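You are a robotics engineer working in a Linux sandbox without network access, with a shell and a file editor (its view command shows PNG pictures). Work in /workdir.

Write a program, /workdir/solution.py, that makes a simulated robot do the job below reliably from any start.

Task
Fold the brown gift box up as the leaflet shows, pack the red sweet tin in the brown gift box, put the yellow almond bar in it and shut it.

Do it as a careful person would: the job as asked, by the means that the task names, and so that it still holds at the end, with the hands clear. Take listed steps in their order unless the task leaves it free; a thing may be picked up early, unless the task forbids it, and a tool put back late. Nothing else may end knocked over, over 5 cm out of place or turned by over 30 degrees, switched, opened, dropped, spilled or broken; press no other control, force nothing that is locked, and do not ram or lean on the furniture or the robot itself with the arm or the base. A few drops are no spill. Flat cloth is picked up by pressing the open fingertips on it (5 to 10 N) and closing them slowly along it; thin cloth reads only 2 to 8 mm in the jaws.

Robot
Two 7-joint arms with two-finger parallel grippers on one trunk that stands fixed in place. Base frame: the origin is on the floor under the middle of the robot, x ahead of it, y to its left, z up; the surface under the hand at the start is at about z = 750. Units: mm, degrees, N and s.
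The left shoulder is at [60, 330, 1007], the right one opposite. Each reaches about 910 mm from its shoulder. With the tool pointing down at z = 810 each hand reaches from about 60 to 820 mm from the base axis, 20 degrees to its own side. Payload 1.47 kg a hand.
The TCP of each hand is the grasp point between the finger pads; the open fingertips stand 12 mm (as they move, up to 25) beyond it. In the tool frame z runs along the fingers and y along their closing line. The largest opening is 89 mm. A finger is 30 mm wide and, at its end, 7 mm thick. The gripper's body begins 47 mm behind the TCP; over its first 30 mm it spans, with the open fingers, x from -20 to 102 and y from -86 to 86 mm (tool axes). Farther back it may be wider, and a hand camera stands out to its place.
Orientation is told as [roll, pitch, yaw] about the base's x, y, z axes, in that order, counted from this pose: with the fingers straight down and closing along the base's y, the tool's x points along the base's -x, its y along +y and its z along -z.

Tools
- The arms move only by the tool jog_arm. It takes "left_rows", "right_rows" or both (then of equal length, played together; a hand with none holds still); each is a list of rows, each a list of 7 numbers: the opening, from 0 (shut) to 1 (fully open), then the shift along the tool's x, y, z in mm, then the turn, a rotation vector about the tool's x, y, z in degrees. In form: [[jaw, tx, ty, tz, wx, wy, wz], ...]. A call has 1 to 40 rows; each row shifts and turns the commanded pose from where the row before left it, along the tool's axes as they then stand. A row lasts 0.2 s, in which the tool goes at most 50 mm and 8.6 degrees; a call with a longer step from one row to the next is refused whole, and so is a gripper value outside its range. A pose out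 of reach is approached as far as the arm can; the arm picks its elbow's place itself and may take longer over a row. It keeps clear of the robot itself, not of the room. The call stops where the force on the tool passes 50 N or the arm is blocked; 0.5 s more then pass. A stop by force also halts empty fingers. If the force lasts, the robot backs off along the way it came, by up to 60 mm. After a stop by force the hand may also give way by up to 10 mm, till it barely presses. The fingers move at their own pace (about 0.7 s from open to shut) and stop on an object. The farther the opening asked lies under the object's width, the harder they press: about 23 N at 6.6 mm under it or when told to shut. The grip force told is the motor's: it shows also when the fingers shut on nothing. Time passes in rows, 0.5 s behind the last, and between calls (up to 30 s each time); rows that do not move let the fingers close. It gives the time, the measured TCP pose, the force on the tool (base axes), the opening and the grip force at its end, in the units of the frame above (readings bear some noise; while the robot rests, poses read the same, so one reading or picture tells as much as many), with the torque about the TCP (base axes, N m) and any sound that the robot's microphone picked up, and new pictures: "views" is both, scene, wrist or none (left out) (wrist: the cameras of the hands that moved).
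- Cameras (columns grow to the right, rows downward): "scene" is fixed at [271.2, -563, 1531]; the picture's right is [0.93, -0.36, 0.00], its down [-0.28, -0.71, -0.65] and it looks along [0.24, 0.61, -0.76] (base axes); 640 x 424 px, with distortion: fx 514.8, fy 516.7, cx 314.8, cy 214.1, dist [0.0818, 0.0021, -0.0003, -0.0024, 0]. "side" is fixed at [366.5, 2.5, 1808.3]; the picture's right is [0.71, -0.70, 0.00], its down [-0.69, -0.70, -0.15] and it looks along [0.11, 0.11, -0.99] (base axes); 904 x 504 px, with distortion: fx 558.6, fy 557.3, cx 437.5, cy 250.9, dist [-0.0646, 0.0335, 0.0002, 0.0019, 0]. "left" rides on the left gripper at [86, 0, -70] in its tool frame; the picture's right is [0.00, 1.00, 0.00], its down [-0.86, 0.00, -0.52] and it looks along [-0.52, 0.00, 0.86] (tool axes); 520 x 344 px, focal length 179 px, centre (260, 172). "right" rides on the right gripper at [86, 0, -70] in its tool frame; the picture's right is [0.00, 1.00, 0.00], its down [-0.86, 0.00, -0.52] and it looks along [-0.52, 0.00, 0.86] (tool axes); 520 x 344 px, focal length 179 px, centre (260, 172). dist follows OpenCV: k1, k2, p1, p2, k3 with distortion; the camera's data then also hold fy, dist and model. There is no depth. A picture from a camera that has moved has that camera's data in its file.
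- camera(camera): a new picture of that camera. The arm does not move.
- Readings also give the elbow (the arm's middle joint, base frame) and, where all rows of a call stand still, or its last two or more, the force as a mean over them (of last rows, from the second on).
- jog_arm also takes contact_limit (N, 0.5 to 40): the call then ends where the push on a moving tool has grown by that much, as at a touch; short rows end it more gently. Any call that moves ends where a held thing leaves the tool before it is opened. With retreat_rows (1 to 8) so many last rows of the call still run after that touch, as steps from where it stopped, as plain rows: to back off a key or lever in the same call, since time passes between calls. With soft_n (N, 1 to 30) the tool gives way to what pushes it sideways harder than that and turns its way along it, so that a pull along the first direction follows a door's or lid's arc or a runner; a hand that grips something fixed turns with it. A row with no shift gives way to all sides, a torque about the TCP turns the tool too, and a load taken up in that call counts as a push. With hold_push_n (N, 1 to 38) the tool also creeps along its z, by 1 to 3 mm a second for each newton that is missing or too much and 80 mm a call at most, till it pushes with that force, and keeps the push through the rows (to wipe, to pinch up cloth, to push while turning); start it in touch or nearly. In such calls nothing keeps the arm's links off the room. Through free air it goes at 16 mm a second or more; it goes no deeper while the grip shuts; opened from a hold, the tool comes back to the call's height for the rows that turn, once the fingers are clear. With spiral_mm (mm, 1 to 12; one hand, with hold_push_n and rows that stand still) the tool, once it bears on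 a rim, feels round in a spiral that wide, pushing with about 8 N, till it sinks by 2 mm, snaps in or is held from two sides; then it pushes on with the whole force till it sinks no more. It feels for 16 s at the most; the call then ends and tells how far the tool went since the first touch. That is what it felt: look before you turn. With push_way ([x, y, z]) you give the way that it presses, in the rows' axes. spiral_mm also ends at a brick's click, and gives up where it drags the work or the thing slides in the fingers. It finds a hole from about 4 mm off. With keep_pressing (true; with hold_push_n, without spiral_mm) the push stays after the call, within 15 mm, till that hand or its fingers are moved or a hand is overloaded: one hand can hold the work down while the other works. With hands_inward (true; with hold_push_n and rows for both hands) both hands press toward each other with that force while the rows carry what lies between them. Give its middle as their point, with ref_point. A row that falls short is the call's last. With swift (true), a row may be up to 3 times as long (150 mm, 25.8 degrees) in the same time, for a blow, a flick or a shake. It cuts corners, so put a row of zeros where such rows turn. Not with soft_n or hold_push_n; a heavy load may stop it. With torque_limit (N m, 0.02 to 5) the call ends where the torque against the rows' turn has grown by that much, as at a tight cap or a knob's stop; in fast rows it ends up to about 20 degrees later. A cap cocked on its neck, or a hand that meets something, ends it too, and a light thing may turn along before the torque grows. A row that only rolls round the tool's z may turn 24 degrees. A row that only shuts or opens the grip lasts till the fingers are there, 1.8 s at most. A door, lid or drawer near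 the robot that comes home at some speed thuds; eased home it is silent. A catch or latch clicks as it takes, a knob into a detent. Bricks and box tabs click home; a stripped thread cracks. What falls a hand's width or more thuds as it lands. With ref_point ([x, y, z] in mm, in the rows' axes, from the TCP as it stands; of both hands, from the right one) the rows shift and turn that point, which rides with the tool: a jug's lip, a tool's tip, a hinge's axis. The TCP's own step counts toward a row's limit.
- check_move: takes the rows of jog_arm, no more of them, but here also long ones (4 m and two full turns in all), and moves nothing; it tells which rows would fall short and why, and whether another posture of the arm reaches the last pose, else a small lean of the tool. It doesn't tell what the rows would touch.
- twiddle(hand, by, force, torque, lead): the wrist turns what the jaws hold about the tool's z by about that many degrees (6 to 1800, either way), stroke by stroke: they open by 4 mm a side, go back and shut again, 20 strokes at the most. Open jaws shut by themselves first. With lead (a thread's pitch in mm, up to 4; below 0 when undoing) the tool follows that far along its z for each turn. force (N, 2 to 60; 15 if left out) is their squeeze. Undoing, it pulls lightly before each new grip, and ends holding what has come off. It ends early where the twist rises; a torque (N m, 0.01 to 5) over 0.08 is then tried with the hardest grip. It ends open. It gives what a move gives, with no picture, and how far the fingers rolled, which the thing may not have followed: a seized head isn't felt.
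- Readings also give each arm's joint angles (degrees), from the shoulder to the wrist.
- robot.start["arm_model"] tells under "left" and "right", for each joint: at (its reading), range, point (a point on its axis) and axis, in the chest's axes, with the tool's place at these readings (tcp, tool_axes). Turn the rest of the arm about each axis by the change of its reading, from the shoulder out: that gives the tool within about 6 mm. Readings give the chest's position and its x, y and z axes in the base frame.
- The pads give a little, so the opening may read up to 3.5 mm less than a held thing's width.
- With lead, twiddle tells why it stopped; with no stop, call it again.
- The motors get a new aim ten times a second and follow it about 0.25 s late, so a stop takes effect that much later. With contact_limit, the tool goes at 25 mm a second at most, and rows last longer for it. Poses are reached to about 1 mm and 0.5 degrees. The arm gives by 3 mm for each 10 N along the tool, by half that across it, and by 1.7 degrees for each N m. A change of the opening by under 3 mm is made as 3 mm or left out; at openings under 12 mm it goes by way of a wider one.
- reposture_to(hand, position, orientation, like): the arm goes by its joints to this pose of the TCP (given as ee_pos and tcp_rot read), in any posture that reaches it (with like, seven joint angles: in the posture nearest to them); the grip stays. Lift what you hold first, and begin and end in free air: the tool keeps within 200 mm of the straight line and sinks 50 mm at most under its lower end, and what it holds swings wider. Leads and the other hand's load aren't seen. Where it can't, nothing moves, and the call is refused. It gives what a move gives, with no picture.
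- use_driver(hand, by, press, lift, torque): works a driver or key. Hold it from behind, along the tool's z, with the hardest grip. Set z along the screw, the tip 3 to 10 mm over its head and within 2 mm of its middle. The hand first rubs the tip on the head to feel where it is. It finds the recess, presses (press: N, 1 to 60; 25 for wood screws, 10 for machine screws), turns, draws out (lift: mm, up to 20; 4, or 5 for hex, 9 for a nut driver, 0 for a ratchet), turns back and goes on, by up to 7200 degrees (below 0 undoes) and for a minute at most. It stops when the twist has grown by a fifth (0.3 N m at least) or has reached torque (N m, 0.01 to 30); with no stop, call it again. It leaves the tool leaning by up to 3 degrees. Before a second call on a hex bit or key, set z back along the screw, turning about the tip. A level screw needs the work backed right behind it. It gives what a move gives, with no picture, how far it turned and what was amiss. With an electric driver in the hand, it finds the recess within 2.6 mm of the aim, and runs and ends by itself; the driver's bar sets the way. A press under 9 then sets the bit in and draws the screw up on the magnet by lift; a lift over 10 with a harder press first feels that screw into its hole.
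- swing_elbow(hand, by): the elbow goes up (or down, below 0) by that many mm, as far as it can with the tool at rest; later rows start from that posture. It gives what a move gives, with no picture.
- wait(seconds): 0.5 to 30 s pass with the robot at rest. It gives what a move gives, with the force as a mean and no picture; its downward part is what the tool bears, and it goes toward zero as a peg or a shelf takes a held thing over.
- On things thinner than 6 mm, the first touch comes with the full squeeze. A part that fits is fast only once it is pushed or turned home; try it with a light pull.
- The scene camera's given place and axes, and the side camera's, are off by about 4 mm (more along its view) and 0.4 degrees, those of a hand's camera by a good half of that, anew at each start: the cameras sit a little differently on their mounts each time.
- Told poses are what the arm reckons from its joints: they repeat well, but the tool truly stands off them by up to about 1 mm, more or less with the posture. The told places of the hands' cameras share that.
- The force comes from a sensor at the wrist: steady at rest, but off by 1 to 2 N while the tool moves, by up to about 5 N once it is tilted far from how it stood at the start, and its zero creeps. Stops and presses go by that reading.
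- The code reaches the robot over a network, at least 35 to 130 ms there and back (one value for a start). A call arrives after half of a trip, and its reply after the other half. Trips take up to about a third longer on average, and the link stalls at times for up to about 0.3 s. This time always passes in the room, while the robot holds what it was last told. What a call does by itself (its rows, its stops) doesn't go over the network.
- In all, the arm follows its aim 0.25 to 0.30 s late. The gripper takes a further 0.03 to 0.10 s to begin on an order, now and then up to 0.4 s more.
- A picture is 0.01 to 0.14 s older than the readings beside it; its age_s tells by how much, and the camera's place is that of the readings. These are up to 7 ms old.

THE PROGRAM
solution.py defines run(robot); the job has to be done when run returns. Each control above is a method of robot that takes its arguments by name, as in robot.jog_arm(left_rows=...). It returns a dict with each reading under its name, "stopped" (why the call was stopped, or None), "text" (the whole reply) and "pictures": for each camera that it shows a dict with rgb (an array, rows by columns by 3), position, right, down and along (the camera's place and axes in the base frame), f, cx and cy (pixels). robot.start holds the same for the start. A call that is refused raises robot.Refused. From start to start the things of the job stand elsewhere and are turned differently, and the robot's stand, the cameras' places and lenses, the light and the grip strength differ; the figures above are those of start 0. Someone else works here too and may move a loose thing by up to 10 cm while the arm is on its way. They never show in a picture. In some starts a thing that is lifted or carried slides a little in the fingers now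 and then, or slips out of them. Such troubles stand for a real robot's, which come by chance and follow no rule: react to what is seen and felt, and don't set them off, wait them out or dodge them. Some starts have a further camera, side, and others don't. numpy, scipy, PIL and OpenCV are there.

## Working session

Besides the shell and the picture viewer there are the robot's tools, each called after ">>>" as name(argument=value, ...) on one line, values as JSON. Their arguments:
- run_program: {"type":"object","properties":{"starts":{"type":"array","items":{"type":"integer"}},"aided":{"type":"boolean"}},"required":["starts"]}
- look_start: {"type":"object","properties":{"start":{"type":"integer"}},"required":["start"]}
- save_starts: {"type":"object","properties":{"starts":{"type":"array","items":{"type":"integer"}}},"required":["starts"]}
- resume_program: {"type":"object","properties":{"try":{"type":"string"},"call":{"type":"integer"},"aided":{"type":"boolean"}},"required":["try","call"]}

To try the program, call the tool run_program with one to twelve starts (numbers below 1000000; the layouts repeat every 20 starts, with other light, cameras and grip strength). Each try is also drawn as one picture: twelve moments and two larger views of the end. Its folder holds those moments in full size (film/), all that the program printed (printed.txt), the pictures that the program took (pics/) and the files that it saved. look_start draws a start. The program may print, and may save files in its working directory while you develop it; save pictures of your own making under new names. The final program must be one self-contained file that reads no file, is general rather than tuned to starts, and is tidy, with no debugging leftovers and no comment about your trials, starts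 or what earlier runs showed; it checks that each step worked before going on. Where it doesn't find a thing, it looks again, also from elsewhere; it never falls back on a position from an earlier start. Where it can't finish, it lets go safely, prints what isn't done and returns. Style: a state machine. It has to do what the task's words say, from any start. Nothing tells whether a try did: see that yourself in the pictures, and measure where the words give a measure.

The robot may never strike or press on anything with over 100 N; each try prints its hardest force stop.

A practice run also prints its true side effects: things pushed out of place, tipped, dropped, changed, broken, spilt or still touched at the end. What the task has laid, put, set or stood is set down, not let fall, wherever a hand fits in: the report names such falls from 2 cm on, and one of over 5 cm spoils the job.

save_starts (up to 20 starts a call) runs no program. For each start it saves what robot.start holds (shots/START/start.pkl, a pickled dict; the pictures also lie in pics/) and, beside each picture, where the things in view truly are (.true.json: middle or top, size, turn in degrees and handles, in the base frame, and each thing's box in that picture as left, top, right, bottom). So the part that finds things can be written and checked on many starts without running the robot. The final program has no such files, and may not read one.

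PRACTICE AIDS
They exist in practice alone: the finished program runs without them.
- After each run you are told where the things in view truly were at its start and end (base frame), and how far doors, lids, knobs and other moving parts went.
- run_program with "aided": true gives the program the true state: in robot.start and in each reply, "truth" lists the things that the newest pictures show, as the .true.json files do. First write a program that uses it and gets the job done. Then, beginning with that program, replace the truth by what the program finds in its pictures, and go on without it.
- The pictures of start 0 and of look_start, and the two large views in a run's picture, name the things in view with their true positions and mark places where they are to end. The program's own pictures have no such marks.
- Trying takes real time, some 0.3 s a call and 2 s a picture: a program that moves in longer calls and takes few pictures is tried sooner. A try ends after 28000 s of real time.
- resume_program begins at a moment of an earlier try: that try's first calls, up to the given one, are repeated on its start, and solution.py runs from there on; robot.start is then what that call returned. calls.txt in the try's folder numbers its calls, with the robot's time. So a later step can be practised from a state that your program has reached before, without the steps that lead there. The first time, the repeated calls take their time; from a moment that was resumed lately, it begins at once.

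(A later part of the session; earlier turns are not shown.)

View /workdir/w/m.png

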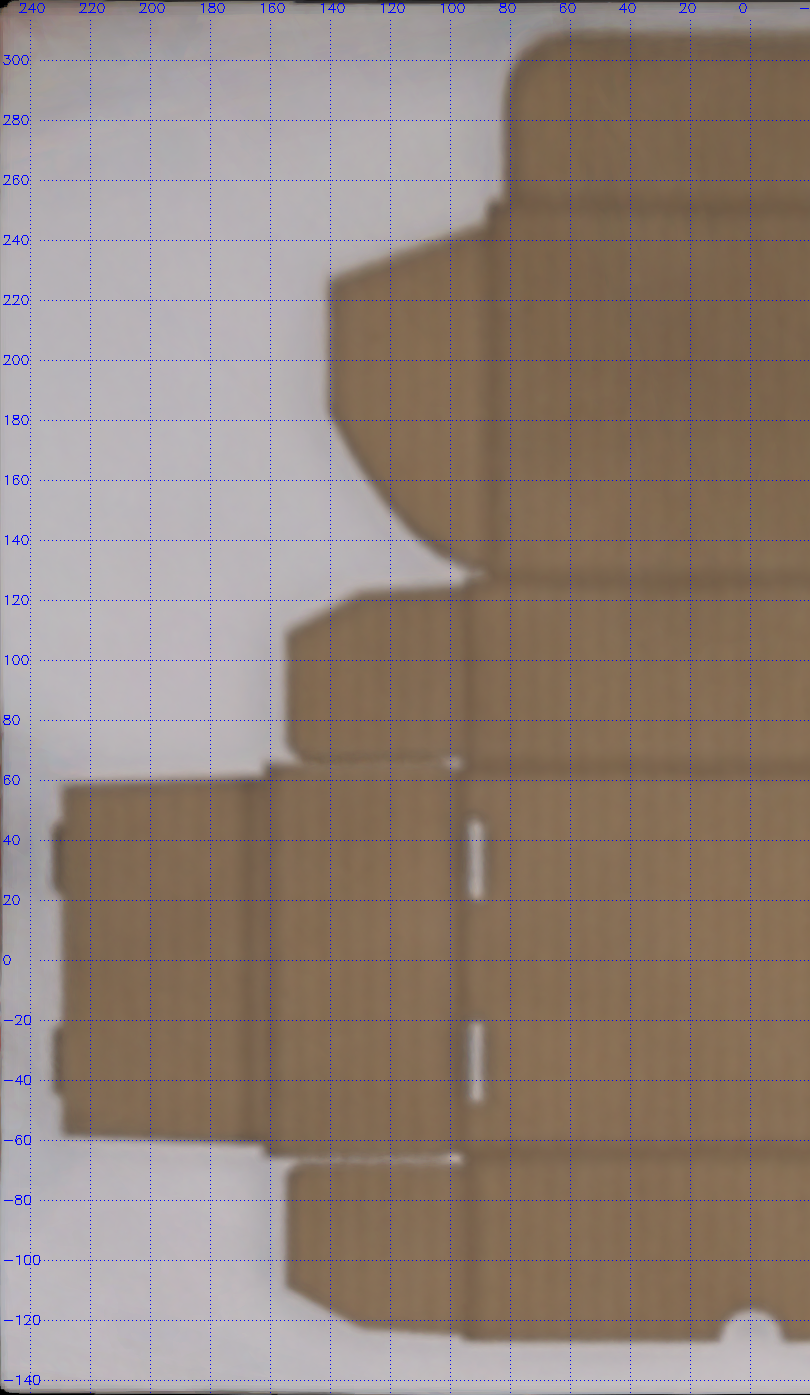

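```bash
cd /workdir; ls; cat dev/lib.py; ls dev runs
```

```text
__pycache__
dev
pics
runs
shots
solution.py
start0
w
import numpy as np, math, json, pickle, time
from scipy.spatial.transform import Rotation as Rot
np.set_printoptions(precision=1, suppress=True, linewidth=200)
_LOG = open('log.txt', 'w')
def print(*a):
    _LOG.write(' '.join(str(x) for x in a) + '\n'); _LOG.flush()
R0 = np.diag([-1.0, 1.0, -1.0])
A = lambda *a: np.array(a, float)
def unit(v):
    v = np.asarray(v, float); return v / np.linalg.norm(v)
def rot(axis, deg):
    return Rot.from_rotvec(unit(axis) * math.radians(deg)).as_matrix()
def Rx(d): return rot([1,0,0], d)
def Ry(d): return rot([0,1,0], d)
def Rz(d): return rot([0,0,1], d)
def rpy2R(rpy): return Rot.from_euler('xyz', rpy, degrees=True).as_matrix() @ R0
def R2rpy(R): return Rot.from_matrix(R @ R0).as_euler('xyz', degrees=True)
def frame(z, x):
    z = unit(z); x = np.asarray(x, float); x = unit(x - z * (x @ z))
    return np.column_stack([x, np.cross(z, x), z])
def rv(R): return np.degrees(Rot.from_matrix(R).as_rotvec())

class Rig:
    def __init__(s, robot):
        s.r = robot; s.last = robot.start; s.cmd = {}; s.jaw = {}; s.truth = {}; s.n = 0
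        s.note(robot.start)
        for h in ('left', 'right'):
            s.sync(h); s.jaw[h] = min(1.0, s.last[h + '_gripper_width'] / 88.8)
    def note(s, rep):
        if 'left_ee_pos' in rep: s.last = rep
        for t in (rep.get('truth') or []) if not isinstance(rep.get('truth'), dict) else rep['truth'].get('things', []):
            s.truth[t['name'].replace('brown gift box ', '')] = t
        return rep
    def meas(s, h): return np.array(s.last[h + '_ee_pos'], float), rpy2R(s.last[h + '_tcp_rot'])
    def sync(s, h): s.cmd[h] = s.meas(h)
    def force(s, h): return np.array(s.last[h + '_force'], float)
    def rows(s, h, way, step=40, turn=8):
        """way: list of (p, R, jaw[, nmin])"""
        p, R = s.cmd[h]; out = []
        for w in way:
            q, Q, j = w[:3]; n = w[3] if len(w) > 3 else 1
            d = rv(R.T @ Q)
            n = max(n, int(math.ceil(np.linalg.norm(q - p) / step)), int(math.ceil(np.linalg.norm(d) / turn)))
            p0, Ra = p, R
            for k in range(1, n + 1):
                pk = p0 + (q - p0) * k / n; Rk = Ra @ Rot.from_rotvec(np.radians(d) * k / n).as_matrix()
                out.append(([float(j), *map(float, R.T @ (pk - p)), *map(float, rv(R.T @ Rk))], pk, Rk)); p, R = pk, Rk
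        return out
    def go(s, left=None, right=None, step=40, turn=8, tag='', **kw):
        plans = {h: s.rows(h, w, step, turn) for h, w in (('left', left), ('right', right)) if w}
        n = max(len(v) for v in plans.values())
        for h, v in plans.items():
            while len(v) < n: v.append(([v[-1][0][0], 0, 0, 0, 0, 0, 0], v[-1][1], v[-1][2]))
        for i in range(0, n, 40):
            k2 = dict(kw)
            if i + 40 < n: k2.pop('views', None)
            rep = s.note(s.r.jog_arm(**{h + '_rows': [x[0] for x in v[i:i + 40]] for h, v in plans.items()}, **k2)); s.n += 1
            for h, v in plans.items():
                e = v[i:i + 40][-1]; s.cmd[h] = (e[1], e[2]); s.jaw[h] = e[0][0]
                m = s.meas(h)
                if tag or rep['stopped'] or (np.linalg.norm(m[0]-e[1])>6 and 'hold_push_n' not in kw): print(f'[{s.n}] {tag} t={rep["clock"]} {h[0]} p={m[0]} err={m[0]-e[1]} rerr={np.linalg.norm(rv(m[1].T@e[2])):.1f} F={s.force(h)} w={rep[h+"_gripper_width"]}', 'STOP ' + str(rep['stopped']).replace('stopped in ','').replace('the force on the tool changed by as much as','contact')[:50] if rep['stopped'] else '', [l for l in rep['text'].split('\n') if 'sound' in l or 'heard' in l] or '')
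                if np.linalg.norm(m[0]-e[1])>12 and not rep['stopped'] and not 'hold_push_n' in kw: print('   TEXT', [l for l in rep['text'].split('\n') if not l.startswith(('left_','right_','chest','clock'))], rep[h+'_joint angles'])
                if rep['stopped'] or 'hold_push_n' in kw or 'soft_n' in kw or np.linalg.norm(m[0]-e[1])>12 or np.linalg.norm(rv(m[1].T@e[2]))>5: s.sync(h)
            if rep['stopped']: break
        return rep
    def cam(s, c):
        rep = s.note(s.r.camera(camera=c)); s.n += 1
        return rep['pictures'][c]
    def angles(s):
        print('   ANG', {k: round(t['now']) for k, t in s.truth.items() if 'now' in t and abs(t['now']) > .5}, s.truth['brown gift box']['centre'], s.truth['brown gift box']['yaw'], s.truth['brown gift box']['tilt'])

class Box:
    def __init__(s, c, yaw): s.c = A(c[0], c[1], 750.0); s.yaw = yaw; s.R = Rz(yaw)
    def p(s, x, y, z): return s.c + s.R @ A(x, y, z)
    def inv(s, p): return s.R.T @ (np.asarray(p, float) - s.c)
    def tip(s, x, y, z, Q, jaw=0, off=(0, 0, 0)):
        """pose that puts the point `off` (tool axes, from the middle of the fingertips) at box point"""
        R = s.R @ Q
        return (s.p(x, y, z) - R @ (A(*off) + A(0, 0, tiplen(jaw))), R, jaw)
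def tiplen(jaw):
    w = jaw * 88.8
    y = 35.465 - (88.8 - w) / 2
    return 12.0 + math.sqrt(55.0 ** 2 - y * y) - 42.04
def truebox(g):
    t = g.truth['brown gift box']; return Box(t['centre'], t['yaw'] + 90)

sin = lambda d: math.sin(math.radians(d))
cos = lambda d: math.cos(math.radians(d))
def yawto(g, h, B, pose, yaw):
    """go to pose, turning about the vertical the way that the wrist allows"""
    pass
dev:
e1.py
e10.py
e2.py
e3.py
e4.py
e5.py
e6.py
e7.py
e8.py
e9.py
last.sh
lib.py
mk.sh
mont.py
rect.py

runs:
002_start0
003_start0
004_start0
005_start0
006_start0
007_start0
008_start0
009_start0
010_start0
011_start0
012_start0
```

View /workdir/start0/pics/000_scene.png

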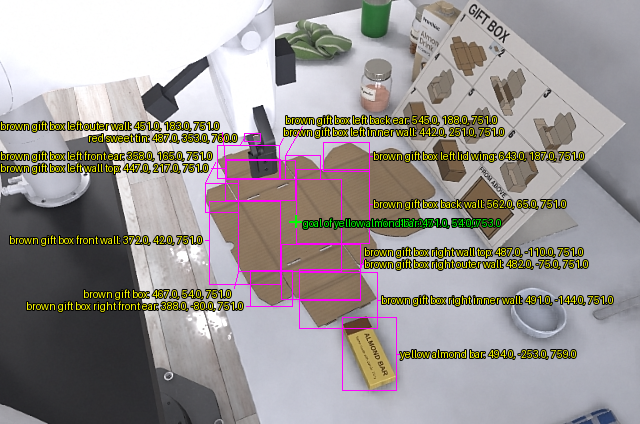

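```bash
cd /workdir; cat dev/e9.py; echo ------; cat dev/e10.py; cat dev/mk.sh dev/last.sh dev/mont.py dev/rect.py; ls runs/011_start0 runs/011_start0/*/ | head -60; cat runs/011_start0/log.txt | cut -c1-220 | head -60
```

```text
def run(robot):
    g = Rig(robot); Y = -25
    t = g.truth['front wall']; B = Box(t['pivot'], math.degrees(math.atan2(-t['axis'][0], t['axis'][1])))
    if 0: pass
    def Q(a): return Ry(-min(35, max(0, (90 - a) * .7))) @ Rz(-90) @ R0
    o = (0, 7, 0)
    def show(tag):
        a = g.truth['front wall']['now']; F = B.R.T @ A(*g.last['right_mean force']) - A(.15, .2, .15); p, R = g.meas('right'); q = B.inv(p + R @ A(0, 7, 24.3))
        r = min(63, math.hypot(q[0], q[2]))
        print(tag, 'angle', a, 'F', F.round(2).tolist(), 'tip', q, 'M', round(-(F[0] * sin(a) + F[2] * cos(a)) * r), g.truth['brown gift box']['centre'])
    # release, to see the springback
    p, R = g.cmd['right']
    g.go(right=[(p + B.R @ A(-1, 0, 0), R, 0, 1), (p + B.R @ A(-1, 0, 0), R, 0, 3)]); show('eased')
    g.go(right=[(p + B.R @ A(-12, 0, 0), R, 0, 2), (p + B.R @ A(-12, 0, 0), R, 0, 3)]); show('free')
    def at(a, r=53):
        return B.tip(-r * cos(a) - 1.5 * sin(a), Y, 1.5 + r * sin(a) - 1.5 * cos(a), Q(a), 0, o)
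    cur = g.truth['front wall']['now'] - 2
    Q0 = Rz(-90) @ R0
    g.go(right=[B.tip(-68, Y, 15, Q0, 0, o), B.tip(-68, Y, 1, Q0, 0, o), B.tip(-58, Y, 1, Q0, 0, o) + (4,)], tag='under'); g.angles()
    g.go(right=[B.tip(-55.5, Y, 8, Ry(-10) @ Q0, 0, o) + (2,), B.tip(-52, Y, 15, Ry(-25) @ Q0, 0, o) + (2,), at(22)], tag='roll'); g.angles(); cur = 22
    if g.truth['front wall']['now'] < 15: return
    for top in (30, 50, 70, 90):
        for a in np.linspace(cur, top, 3)[1:]:
            g.go(right=[at(b) for b in np.linspace(cur, a, 4)[1:]] + [at(a) + (3,)]); cur = a; show(f'up {a:.0f}')
        for d in (8, 16, 26, 40, 55):
            a = max(top - d, 12)
            g.go(right=[at(b) for b in np.linspace(cur, a, 3)[1:]] + [at(a) + (3,)]); cur = a; show(f'  dn {a:.0f}')
            if np.linalg.norm(A(*g.last['right_mean force']) - A(.15, .2, .15)) < .25 or a <= 12: break
    for k in range(2):
        g.note(robot.wait(seconds=15)); g.angles()
------

def run(robot):
    g = Rig(robot); Y = -25
    def hinge():
        t = g.truth['front wall']; return Box(t['pivot'], math.degrees(math.atan2(-t['axis'][0], t['axis'][1])))
    B = hinge()
    def Q(a): return Ry(-min(35, max(10, (110 - a) * .5))) @ Rz(-90) @ R0
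    o = (0, 7, 0)
    def show(tag):
        a = g.truth['front wall']['now']; F = B.R.T @ A(*g.last['right_mean force']) - A(.15, .2, .15); p, R = g.meas('right'); q = B.inv(p + R @ A(0, 7, 24.3))
        r = min(63, math.hypot(q[0], q[2]))
        print(tag, 'angle', a, 'F', F.round(2).tolist(), 'tip', q, 'M', round(-(F[0] * sin(a) + F[2] * cos(a)) * r), g.truth['brown gift box']['centre'], g.truth['brown gift box']['tilt'])
    def at(a, r=54):
        return B.tip(-r * cos(a) - 1.5 * sin(a), Y, 1.5 + r * sin(a) - 1.5 * cos(a), Q(a), 0, o)
    g.go(right=[B.tip(-70, Y, 40, Q(0), 0, o)]); g.angles()
    p, R = g.cmd['left']; j = .3
    QL = Rx(-50) @ Rz(90) @ R0; off = (-15, 0, 0)
    g.go(left=[(p + A(0, 0, 15), R, j), B.tip(175, -10, 15, QL, j, off), B.tip(175, -10, 6, QL, j, off)])
    g.go(left=[g.cmd['left'] + (j, 6)], hold_push_n=30, keep_pressing=True, push_way=list((B.R @ QL).T @ A(0, 0, -1)), tag='hold')
    cur = 30
    for top, hold in ((110, 0), (130, 0), (150, 0), (170, 0), (170, 30), (178, 0)):
        g.go(right=[at(b) for b in np.linspace(cur, top, 2 + int((top - cur) / 8))] + [at(top) + (3,)]); show(f'up {top}')
        if hold:
            g.note(robot.wait(seconds=hold)); show('held')
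        cur = top
        while cur > 40:
            a = cur - 20
            g.go(right=[at(b) for b in np.linspace(cur, a, 3)[1:]] + [at(a) + (3,)]); cur = a; show(f'  dn {a:.0f}')
            if g.truth['front wall']['now'] > a + 7: break
    for k in range(2):
        g.note(robot.wait(seconds=20)); g.angles()
    g.cam('scene'); g.cam('right')
#!/bin/bash
cd /workdir/dev && cat "$@" > ../solution.py && python3 -m py_compile ../solution.py && echo built
#!/bin/bash
cd /workdir; D=$(ls -dt runs/* | head -1); echo $D $(date +%T); cat $D/log.txt | cut -c1-${1:-230}; tail -5 $D/printed.txt; ls $D/pics | grep png | grep -v ^000 | tr '\n' ' '
import sys
from PIL import Image, ImageDraw
out, n, sc = sys.argv[1], int(sys.argv[2]), float(sys.argv[3])
fs = sys.argv[4:]
ims = [Image.open(f).convert('RGB') for f in fs]
w = int(max(i.width for i in ims) * sc); h = int(max(i.height for i in ims) * sc)
M = Image.new('RGB', (w * n, h * ((len(ims) + n - 1) // n)))
for k, (f, im) in enumerate(zip(fs, ims)):
    im = im.resize((int(im.width * sc), int(im.height * sc)), Image.LANCZOS)
    ImageDraw.Draw(im).text((3, 3), f.split('/')[-1], fill=(255, 0, 0))
    M.paste(im, (k % n * w, k // n * h))
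M.save(out)
import numpy as np, cv2, json, pickle, math
def project(pic, P):
    d = P - np.asarray(pic['position']); z = d @ np.asarray(pic['along']); x = d @ np.asarray(pic['right']) / z; y = d @ np.asarray(pic['down']) / z
    if 'dist' in pic:
        k1, k2, p1, p2, k3 = pic['dist']; r2 = x * x + y * y; f = 1 + r2 * (k1 + r2 * (k2 + r2 * k3))
        x, y = x * f + 2 * p1 * x * y + p2 * (r2 + 2 * x * x), y * f + p1 * (r2 + 2 * y * y) + 2 * p2 * x * y
    return np.stack([pic['cx'] + pic['f'] * x, pic['cy'] + pic.get('fy', pic['f']) * y], -1)
S = 3.0; X0, X1, Y0, Y1 = -145, 320, -250, 250
def rect(pic, c, yaw):
    ys, xs = np.meshgrid(np.arange(Y1, Y0, -1 / S), np.arange(X1, X0, -1 / S))
    a = math.radians(yaw)
    P = np.stack([c[0] + xs * math.cos(a) - ys * math.sin(a), c[1] + xs * math.sin(a) + ys * math.cos(a), 0 * xs + 752.0], -1)
    uv = project(pic, P).astype(np.float32) - 0.5
    return cv2.remap(pic['rgb'], uv[..., 0], uv[..., 1], cv2.INTER_CUBIC)
if __name__ == '__main__':
    ims = []; ref = None
    for s in range(20):
        st = pickle.load(open(f'shots/{s}/start.pkl', 'rb'))
        T = {t['name']: t for t in json.load(open(f'shots/{s}/pics/000_side.true.json'))['things']}
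        b = T['brown gift box']
        for cam in ('side', 'left', 'right'):
            ims.append(rect(st['pictures'][cam], b['centre'], b['yaw'] + 90))
    feat = lambda im: cv2.GaussianBlur(np.clip((im[..., 0].astype(np.float32) - im[..., 2]) / (im[..., 0] + 10.0), 0, .3).astype(np.float32), (0, 0), 2)
    med = np.median(np.array(ims[::2]), 0).astype(np.uint8); ref = feat(med); out = []
    for im in ims:
        W = np.eye(2, 3, dtype=np.float32)
        try:
            cc, W = cv2.findTransformECC(cv2.resize(ref, None, fx=.25, fy=.25), cv2.resize(feat(im), None, fx=.25, fy=.25), W, cv2.MOTION_EUCLIDEAN, (3, 40, 1e-5))
        except cv2.error: continue
        W[:, 2] *= 4
        if cc > .8: out.append(cv2.warpAffine(im, W, im.shape[1::-1], flags=cv2.INTER_CUBIC | cv2.WARP_INVERSE_MAP))
    print(len(out))
    med = np.median(np.array(out), 0).astype(np.uint8); np.save('w/blank.npy', med)
    m = (feat(med) > 0.14).astype(np.uint8)
    cs, _ = cv2.findContours(m, cv2.RETR_EXTERNAL, cv2.CHAIN_APPROX_NONE); c = max(cs, key=len)
    print([(round(X1 - v / S, 1), round(Y1 - u / S, 1)) for u, v in cv2.approxPolyDP(c, 1.6, True)[:, 0].tolist()])
    g = cv2.cvtColor(med, cv2.COLOR_RGB2GRAY).astype(float)
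    prof = g[int((X1 - 12) * S):int((X1 + 12) * S)].mean(0); d = prof - cv2.GaussianBlur(prof[None], (0, 0), 12)[0]
    print('Y creases', [round(Y1 - i / S, 1) for i in range(5, len(d) - 5) if d[i] == d[i - 5:i + 6].min() and d[i] < -1.5])
    prof = g[:, int((Y1 - 60) * S):int((Y1 + 60) * S)].mean(1); d = prof - cv2.GaussianBlur(prof[None], (0, 0), 12)[0]
    print('X creases', [round(X1 - i / S, 1) for i in range(5, len(d) - 5) if d[i] == d[i - 5:i + 6].min() and d[i] < -1.5])
    v = med.copy()
    for x in range(-140, 320, 20): cv2.putText(v, str(x), (2, int((X1 - x) * S) + 4), 0, .45, (0, 0, 255)); v[int((X1 - x) * S), 40::4] = (0, 0, 255)
    for y in range(-240, 250, 20): cv2.putText(v, str(y), (int((Y1 - y) * S) - 12, 12), 0, .45, (0, 0, 255)); v[20::4, int((Y1 - y) * S)] = (0, 0, 255)
    cv2.imwrite('w/m.png', v[:, :int(270 * S), ::-1])
runs/011_start0:
calls.txt
film
film.png
log.txt
printed.txt
solution.py

runs/011_start0/film/:
00_153s.png
01_162s.png
02_162s.png
03_170s.png
04_181s.png
05_191s.png
06_191s.png
07_203s.png
08_222s.png
09_237s.png
10_237s.png
11_237s.png
eased angle 25.2 F [-5.87, 0.3, -2.09] tip [-56.7 -24.9  23.4] M 269 [473.0, 53.0, 751.0]
free angle 7.8 F [-0.07, -0.32, -0.1] tip [-63.6 -24.6  25.9] M 7 [473.0, 53.0, 751.0]
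[3] under t=159.7 r p=[345.7   9.6 775.5] err=[-2.4 -0.5  0.3] rerr=0.3 F=[-11.9  -2.6   2.5] w=0.0  
   ANG {'front wall': 5} [474.0, 54.0, 751.0] -82.0 0
[4] roll t=161.5 r p=[345.    8.9 786.1] err=[ 1.2 -0.6  0.3] rerr=0.5 F=[-6.1 -1.8 -0.6] w=0.0  
   ANG {'front wall': 22} [478.0, 54.0, 751.0] -81.0 0
up 26 angle 25.2 F [-5.93, -0.78, -2.07] tip [-47.1 -25.7  23.2] M 231 [478.0, 54.0, 751.0]
up 30 angle 29.0 F [-5.77, -0.89, -2.14] tip [-45.5 -25.6  26.8] M 247 [478.0, 54.0, 751.0]
  dn 22 angle 23.1 F [-4.98, -0.51, -1.44] tip [-48.1 -25.6  20.9] M 172 [478.0, 54.0, 751.0]
  dn 14 angle 16.6 F [-6.98, -1.35, 0.48] tip [-50.4 -25.8  14.4] M 80 [478.0, 54.0, 751.0]
  dn 12 angle 15.9 F [-5.98, -1.31, 0.48] tip [-50.7 -25.7  13.2] M 62 [478.0, 54.0, 751.0]
up 31 angle 30.3 F [-4.81, 0.13, -2.45] tip [-44.7 -25.5  28.2] M 240 [478.0, 54.0, 751.0]
up 50 angle 47.9 F [-5.1, -1.32, -0.79] tip [-33.5 -25.6  42.6] M 234 [478.0, 54.0, 751.0]
  dn 42 angle 41.9 F [-3.62, -0.01, -0.89] tip [-37.7 -25.4  38. ] M 165 [478.0, 54.0, 751.0]
  dn 34 angle 34.9 F [-3.88, -1.42, 0.2] tip [-42.2 -25.5  32.1] M 109 [478.0, 54.0, 751.0]
  dn 24 angle 26.5 F [-3.9, -1.47, 0.47] tip [-46.9 -25.6  24.1] M 70 [478.0, 54.0, 751.0]
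  dn 12 angle 15.9 F [-6.03, -1.59, 1.55] tip [-50.9 -25.7  13.2] M 9 [478.0, 54.0, 751.0]
up 41 angle 40.4 F [-3.83, -0.03, -1.22] tip [-38.6 -25.3  37. ] M 183 [478.0, 54.0, 751.0]
up 70 angle 68.0 F [-3.74, 0.4, -0.06] tip [-17.  -25.   53.7] M 197 [478.0, 54.0, 751.0]
  dn 62 angle 61.3 F [-3.29, -0.03, 0.95] tip [-23.  -25.2  50.2] M 134 [478.0, 54.0, 751.0]
  dn 54 angle 54.2 F [-3.12, -0.28, 0.88] tip [-28.8 -25.1  46.3] M 110 [478.0, 54.0, 751.0]
  dn 44 angle 46.1 F [-2.27, 0.1, -0.36] tip [-34.9 -25.   40.4] M 101 [478.0, 54.0, 751.0]
  dn 30 angle 34.0 F [-3.26, -0.38, 1.61] tip [-43.1 -25.3  29.8] M 25 [478.0, 54.0, 751.0]
  dn 15 angle 20.2 F [-6.85, -1.32, 3.0] tip [-49.9 -25.2  16.7] M -24 [478.0, 54.0, 751.0]
up 52 angle 53.1 F [-4.37, -0.08, 1.23] tip [-29.7 -25.3  45.7] M 150 [478.0, 54.0, 751.0]
up 90 angle 87.1 F [-3.3, 0.64, 0.93] tip [  1.7 -25.1  57.9] M 188 [478.0, 54.0, 751.0]
  dn 82 angle 80.3 F [-2.54, -0.18, -0.12] tip [ -5.2 -25.8  56.9] M 144 [478.0, 54.0, 751.0]
  dn 74 angle 73.0 F [-2.06, -0.14, -0.26] tip [-12.5 -25.8  54.8] M 115 [478.0, 54.0, 751.0]
  dn 64 angle 64.6 F [-1.76, -0.57, -0.07] tip [-20.1 -25.5  51.5] M 89 [478.0, 54.0, 751.0]
  dn 50 angle 51.3 F [-1.39, 0.34, -0.29] tip [-31.  -25.1  44.2] M 68 [478.0, 54.0, 751.0]
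  dn 35 angle 38.3 F [-1.28, -0.86, 0.67] tip [-40.1 -25.5  33.6] M 14 [478.0, 54.0, 751.0]
   ANG {'front wall': 38} [478.0, 54.0, 751.0] -81.0 0
   ANG {'front wall': 38} [478.0, 54.0, 751.0] -81.0 0
```

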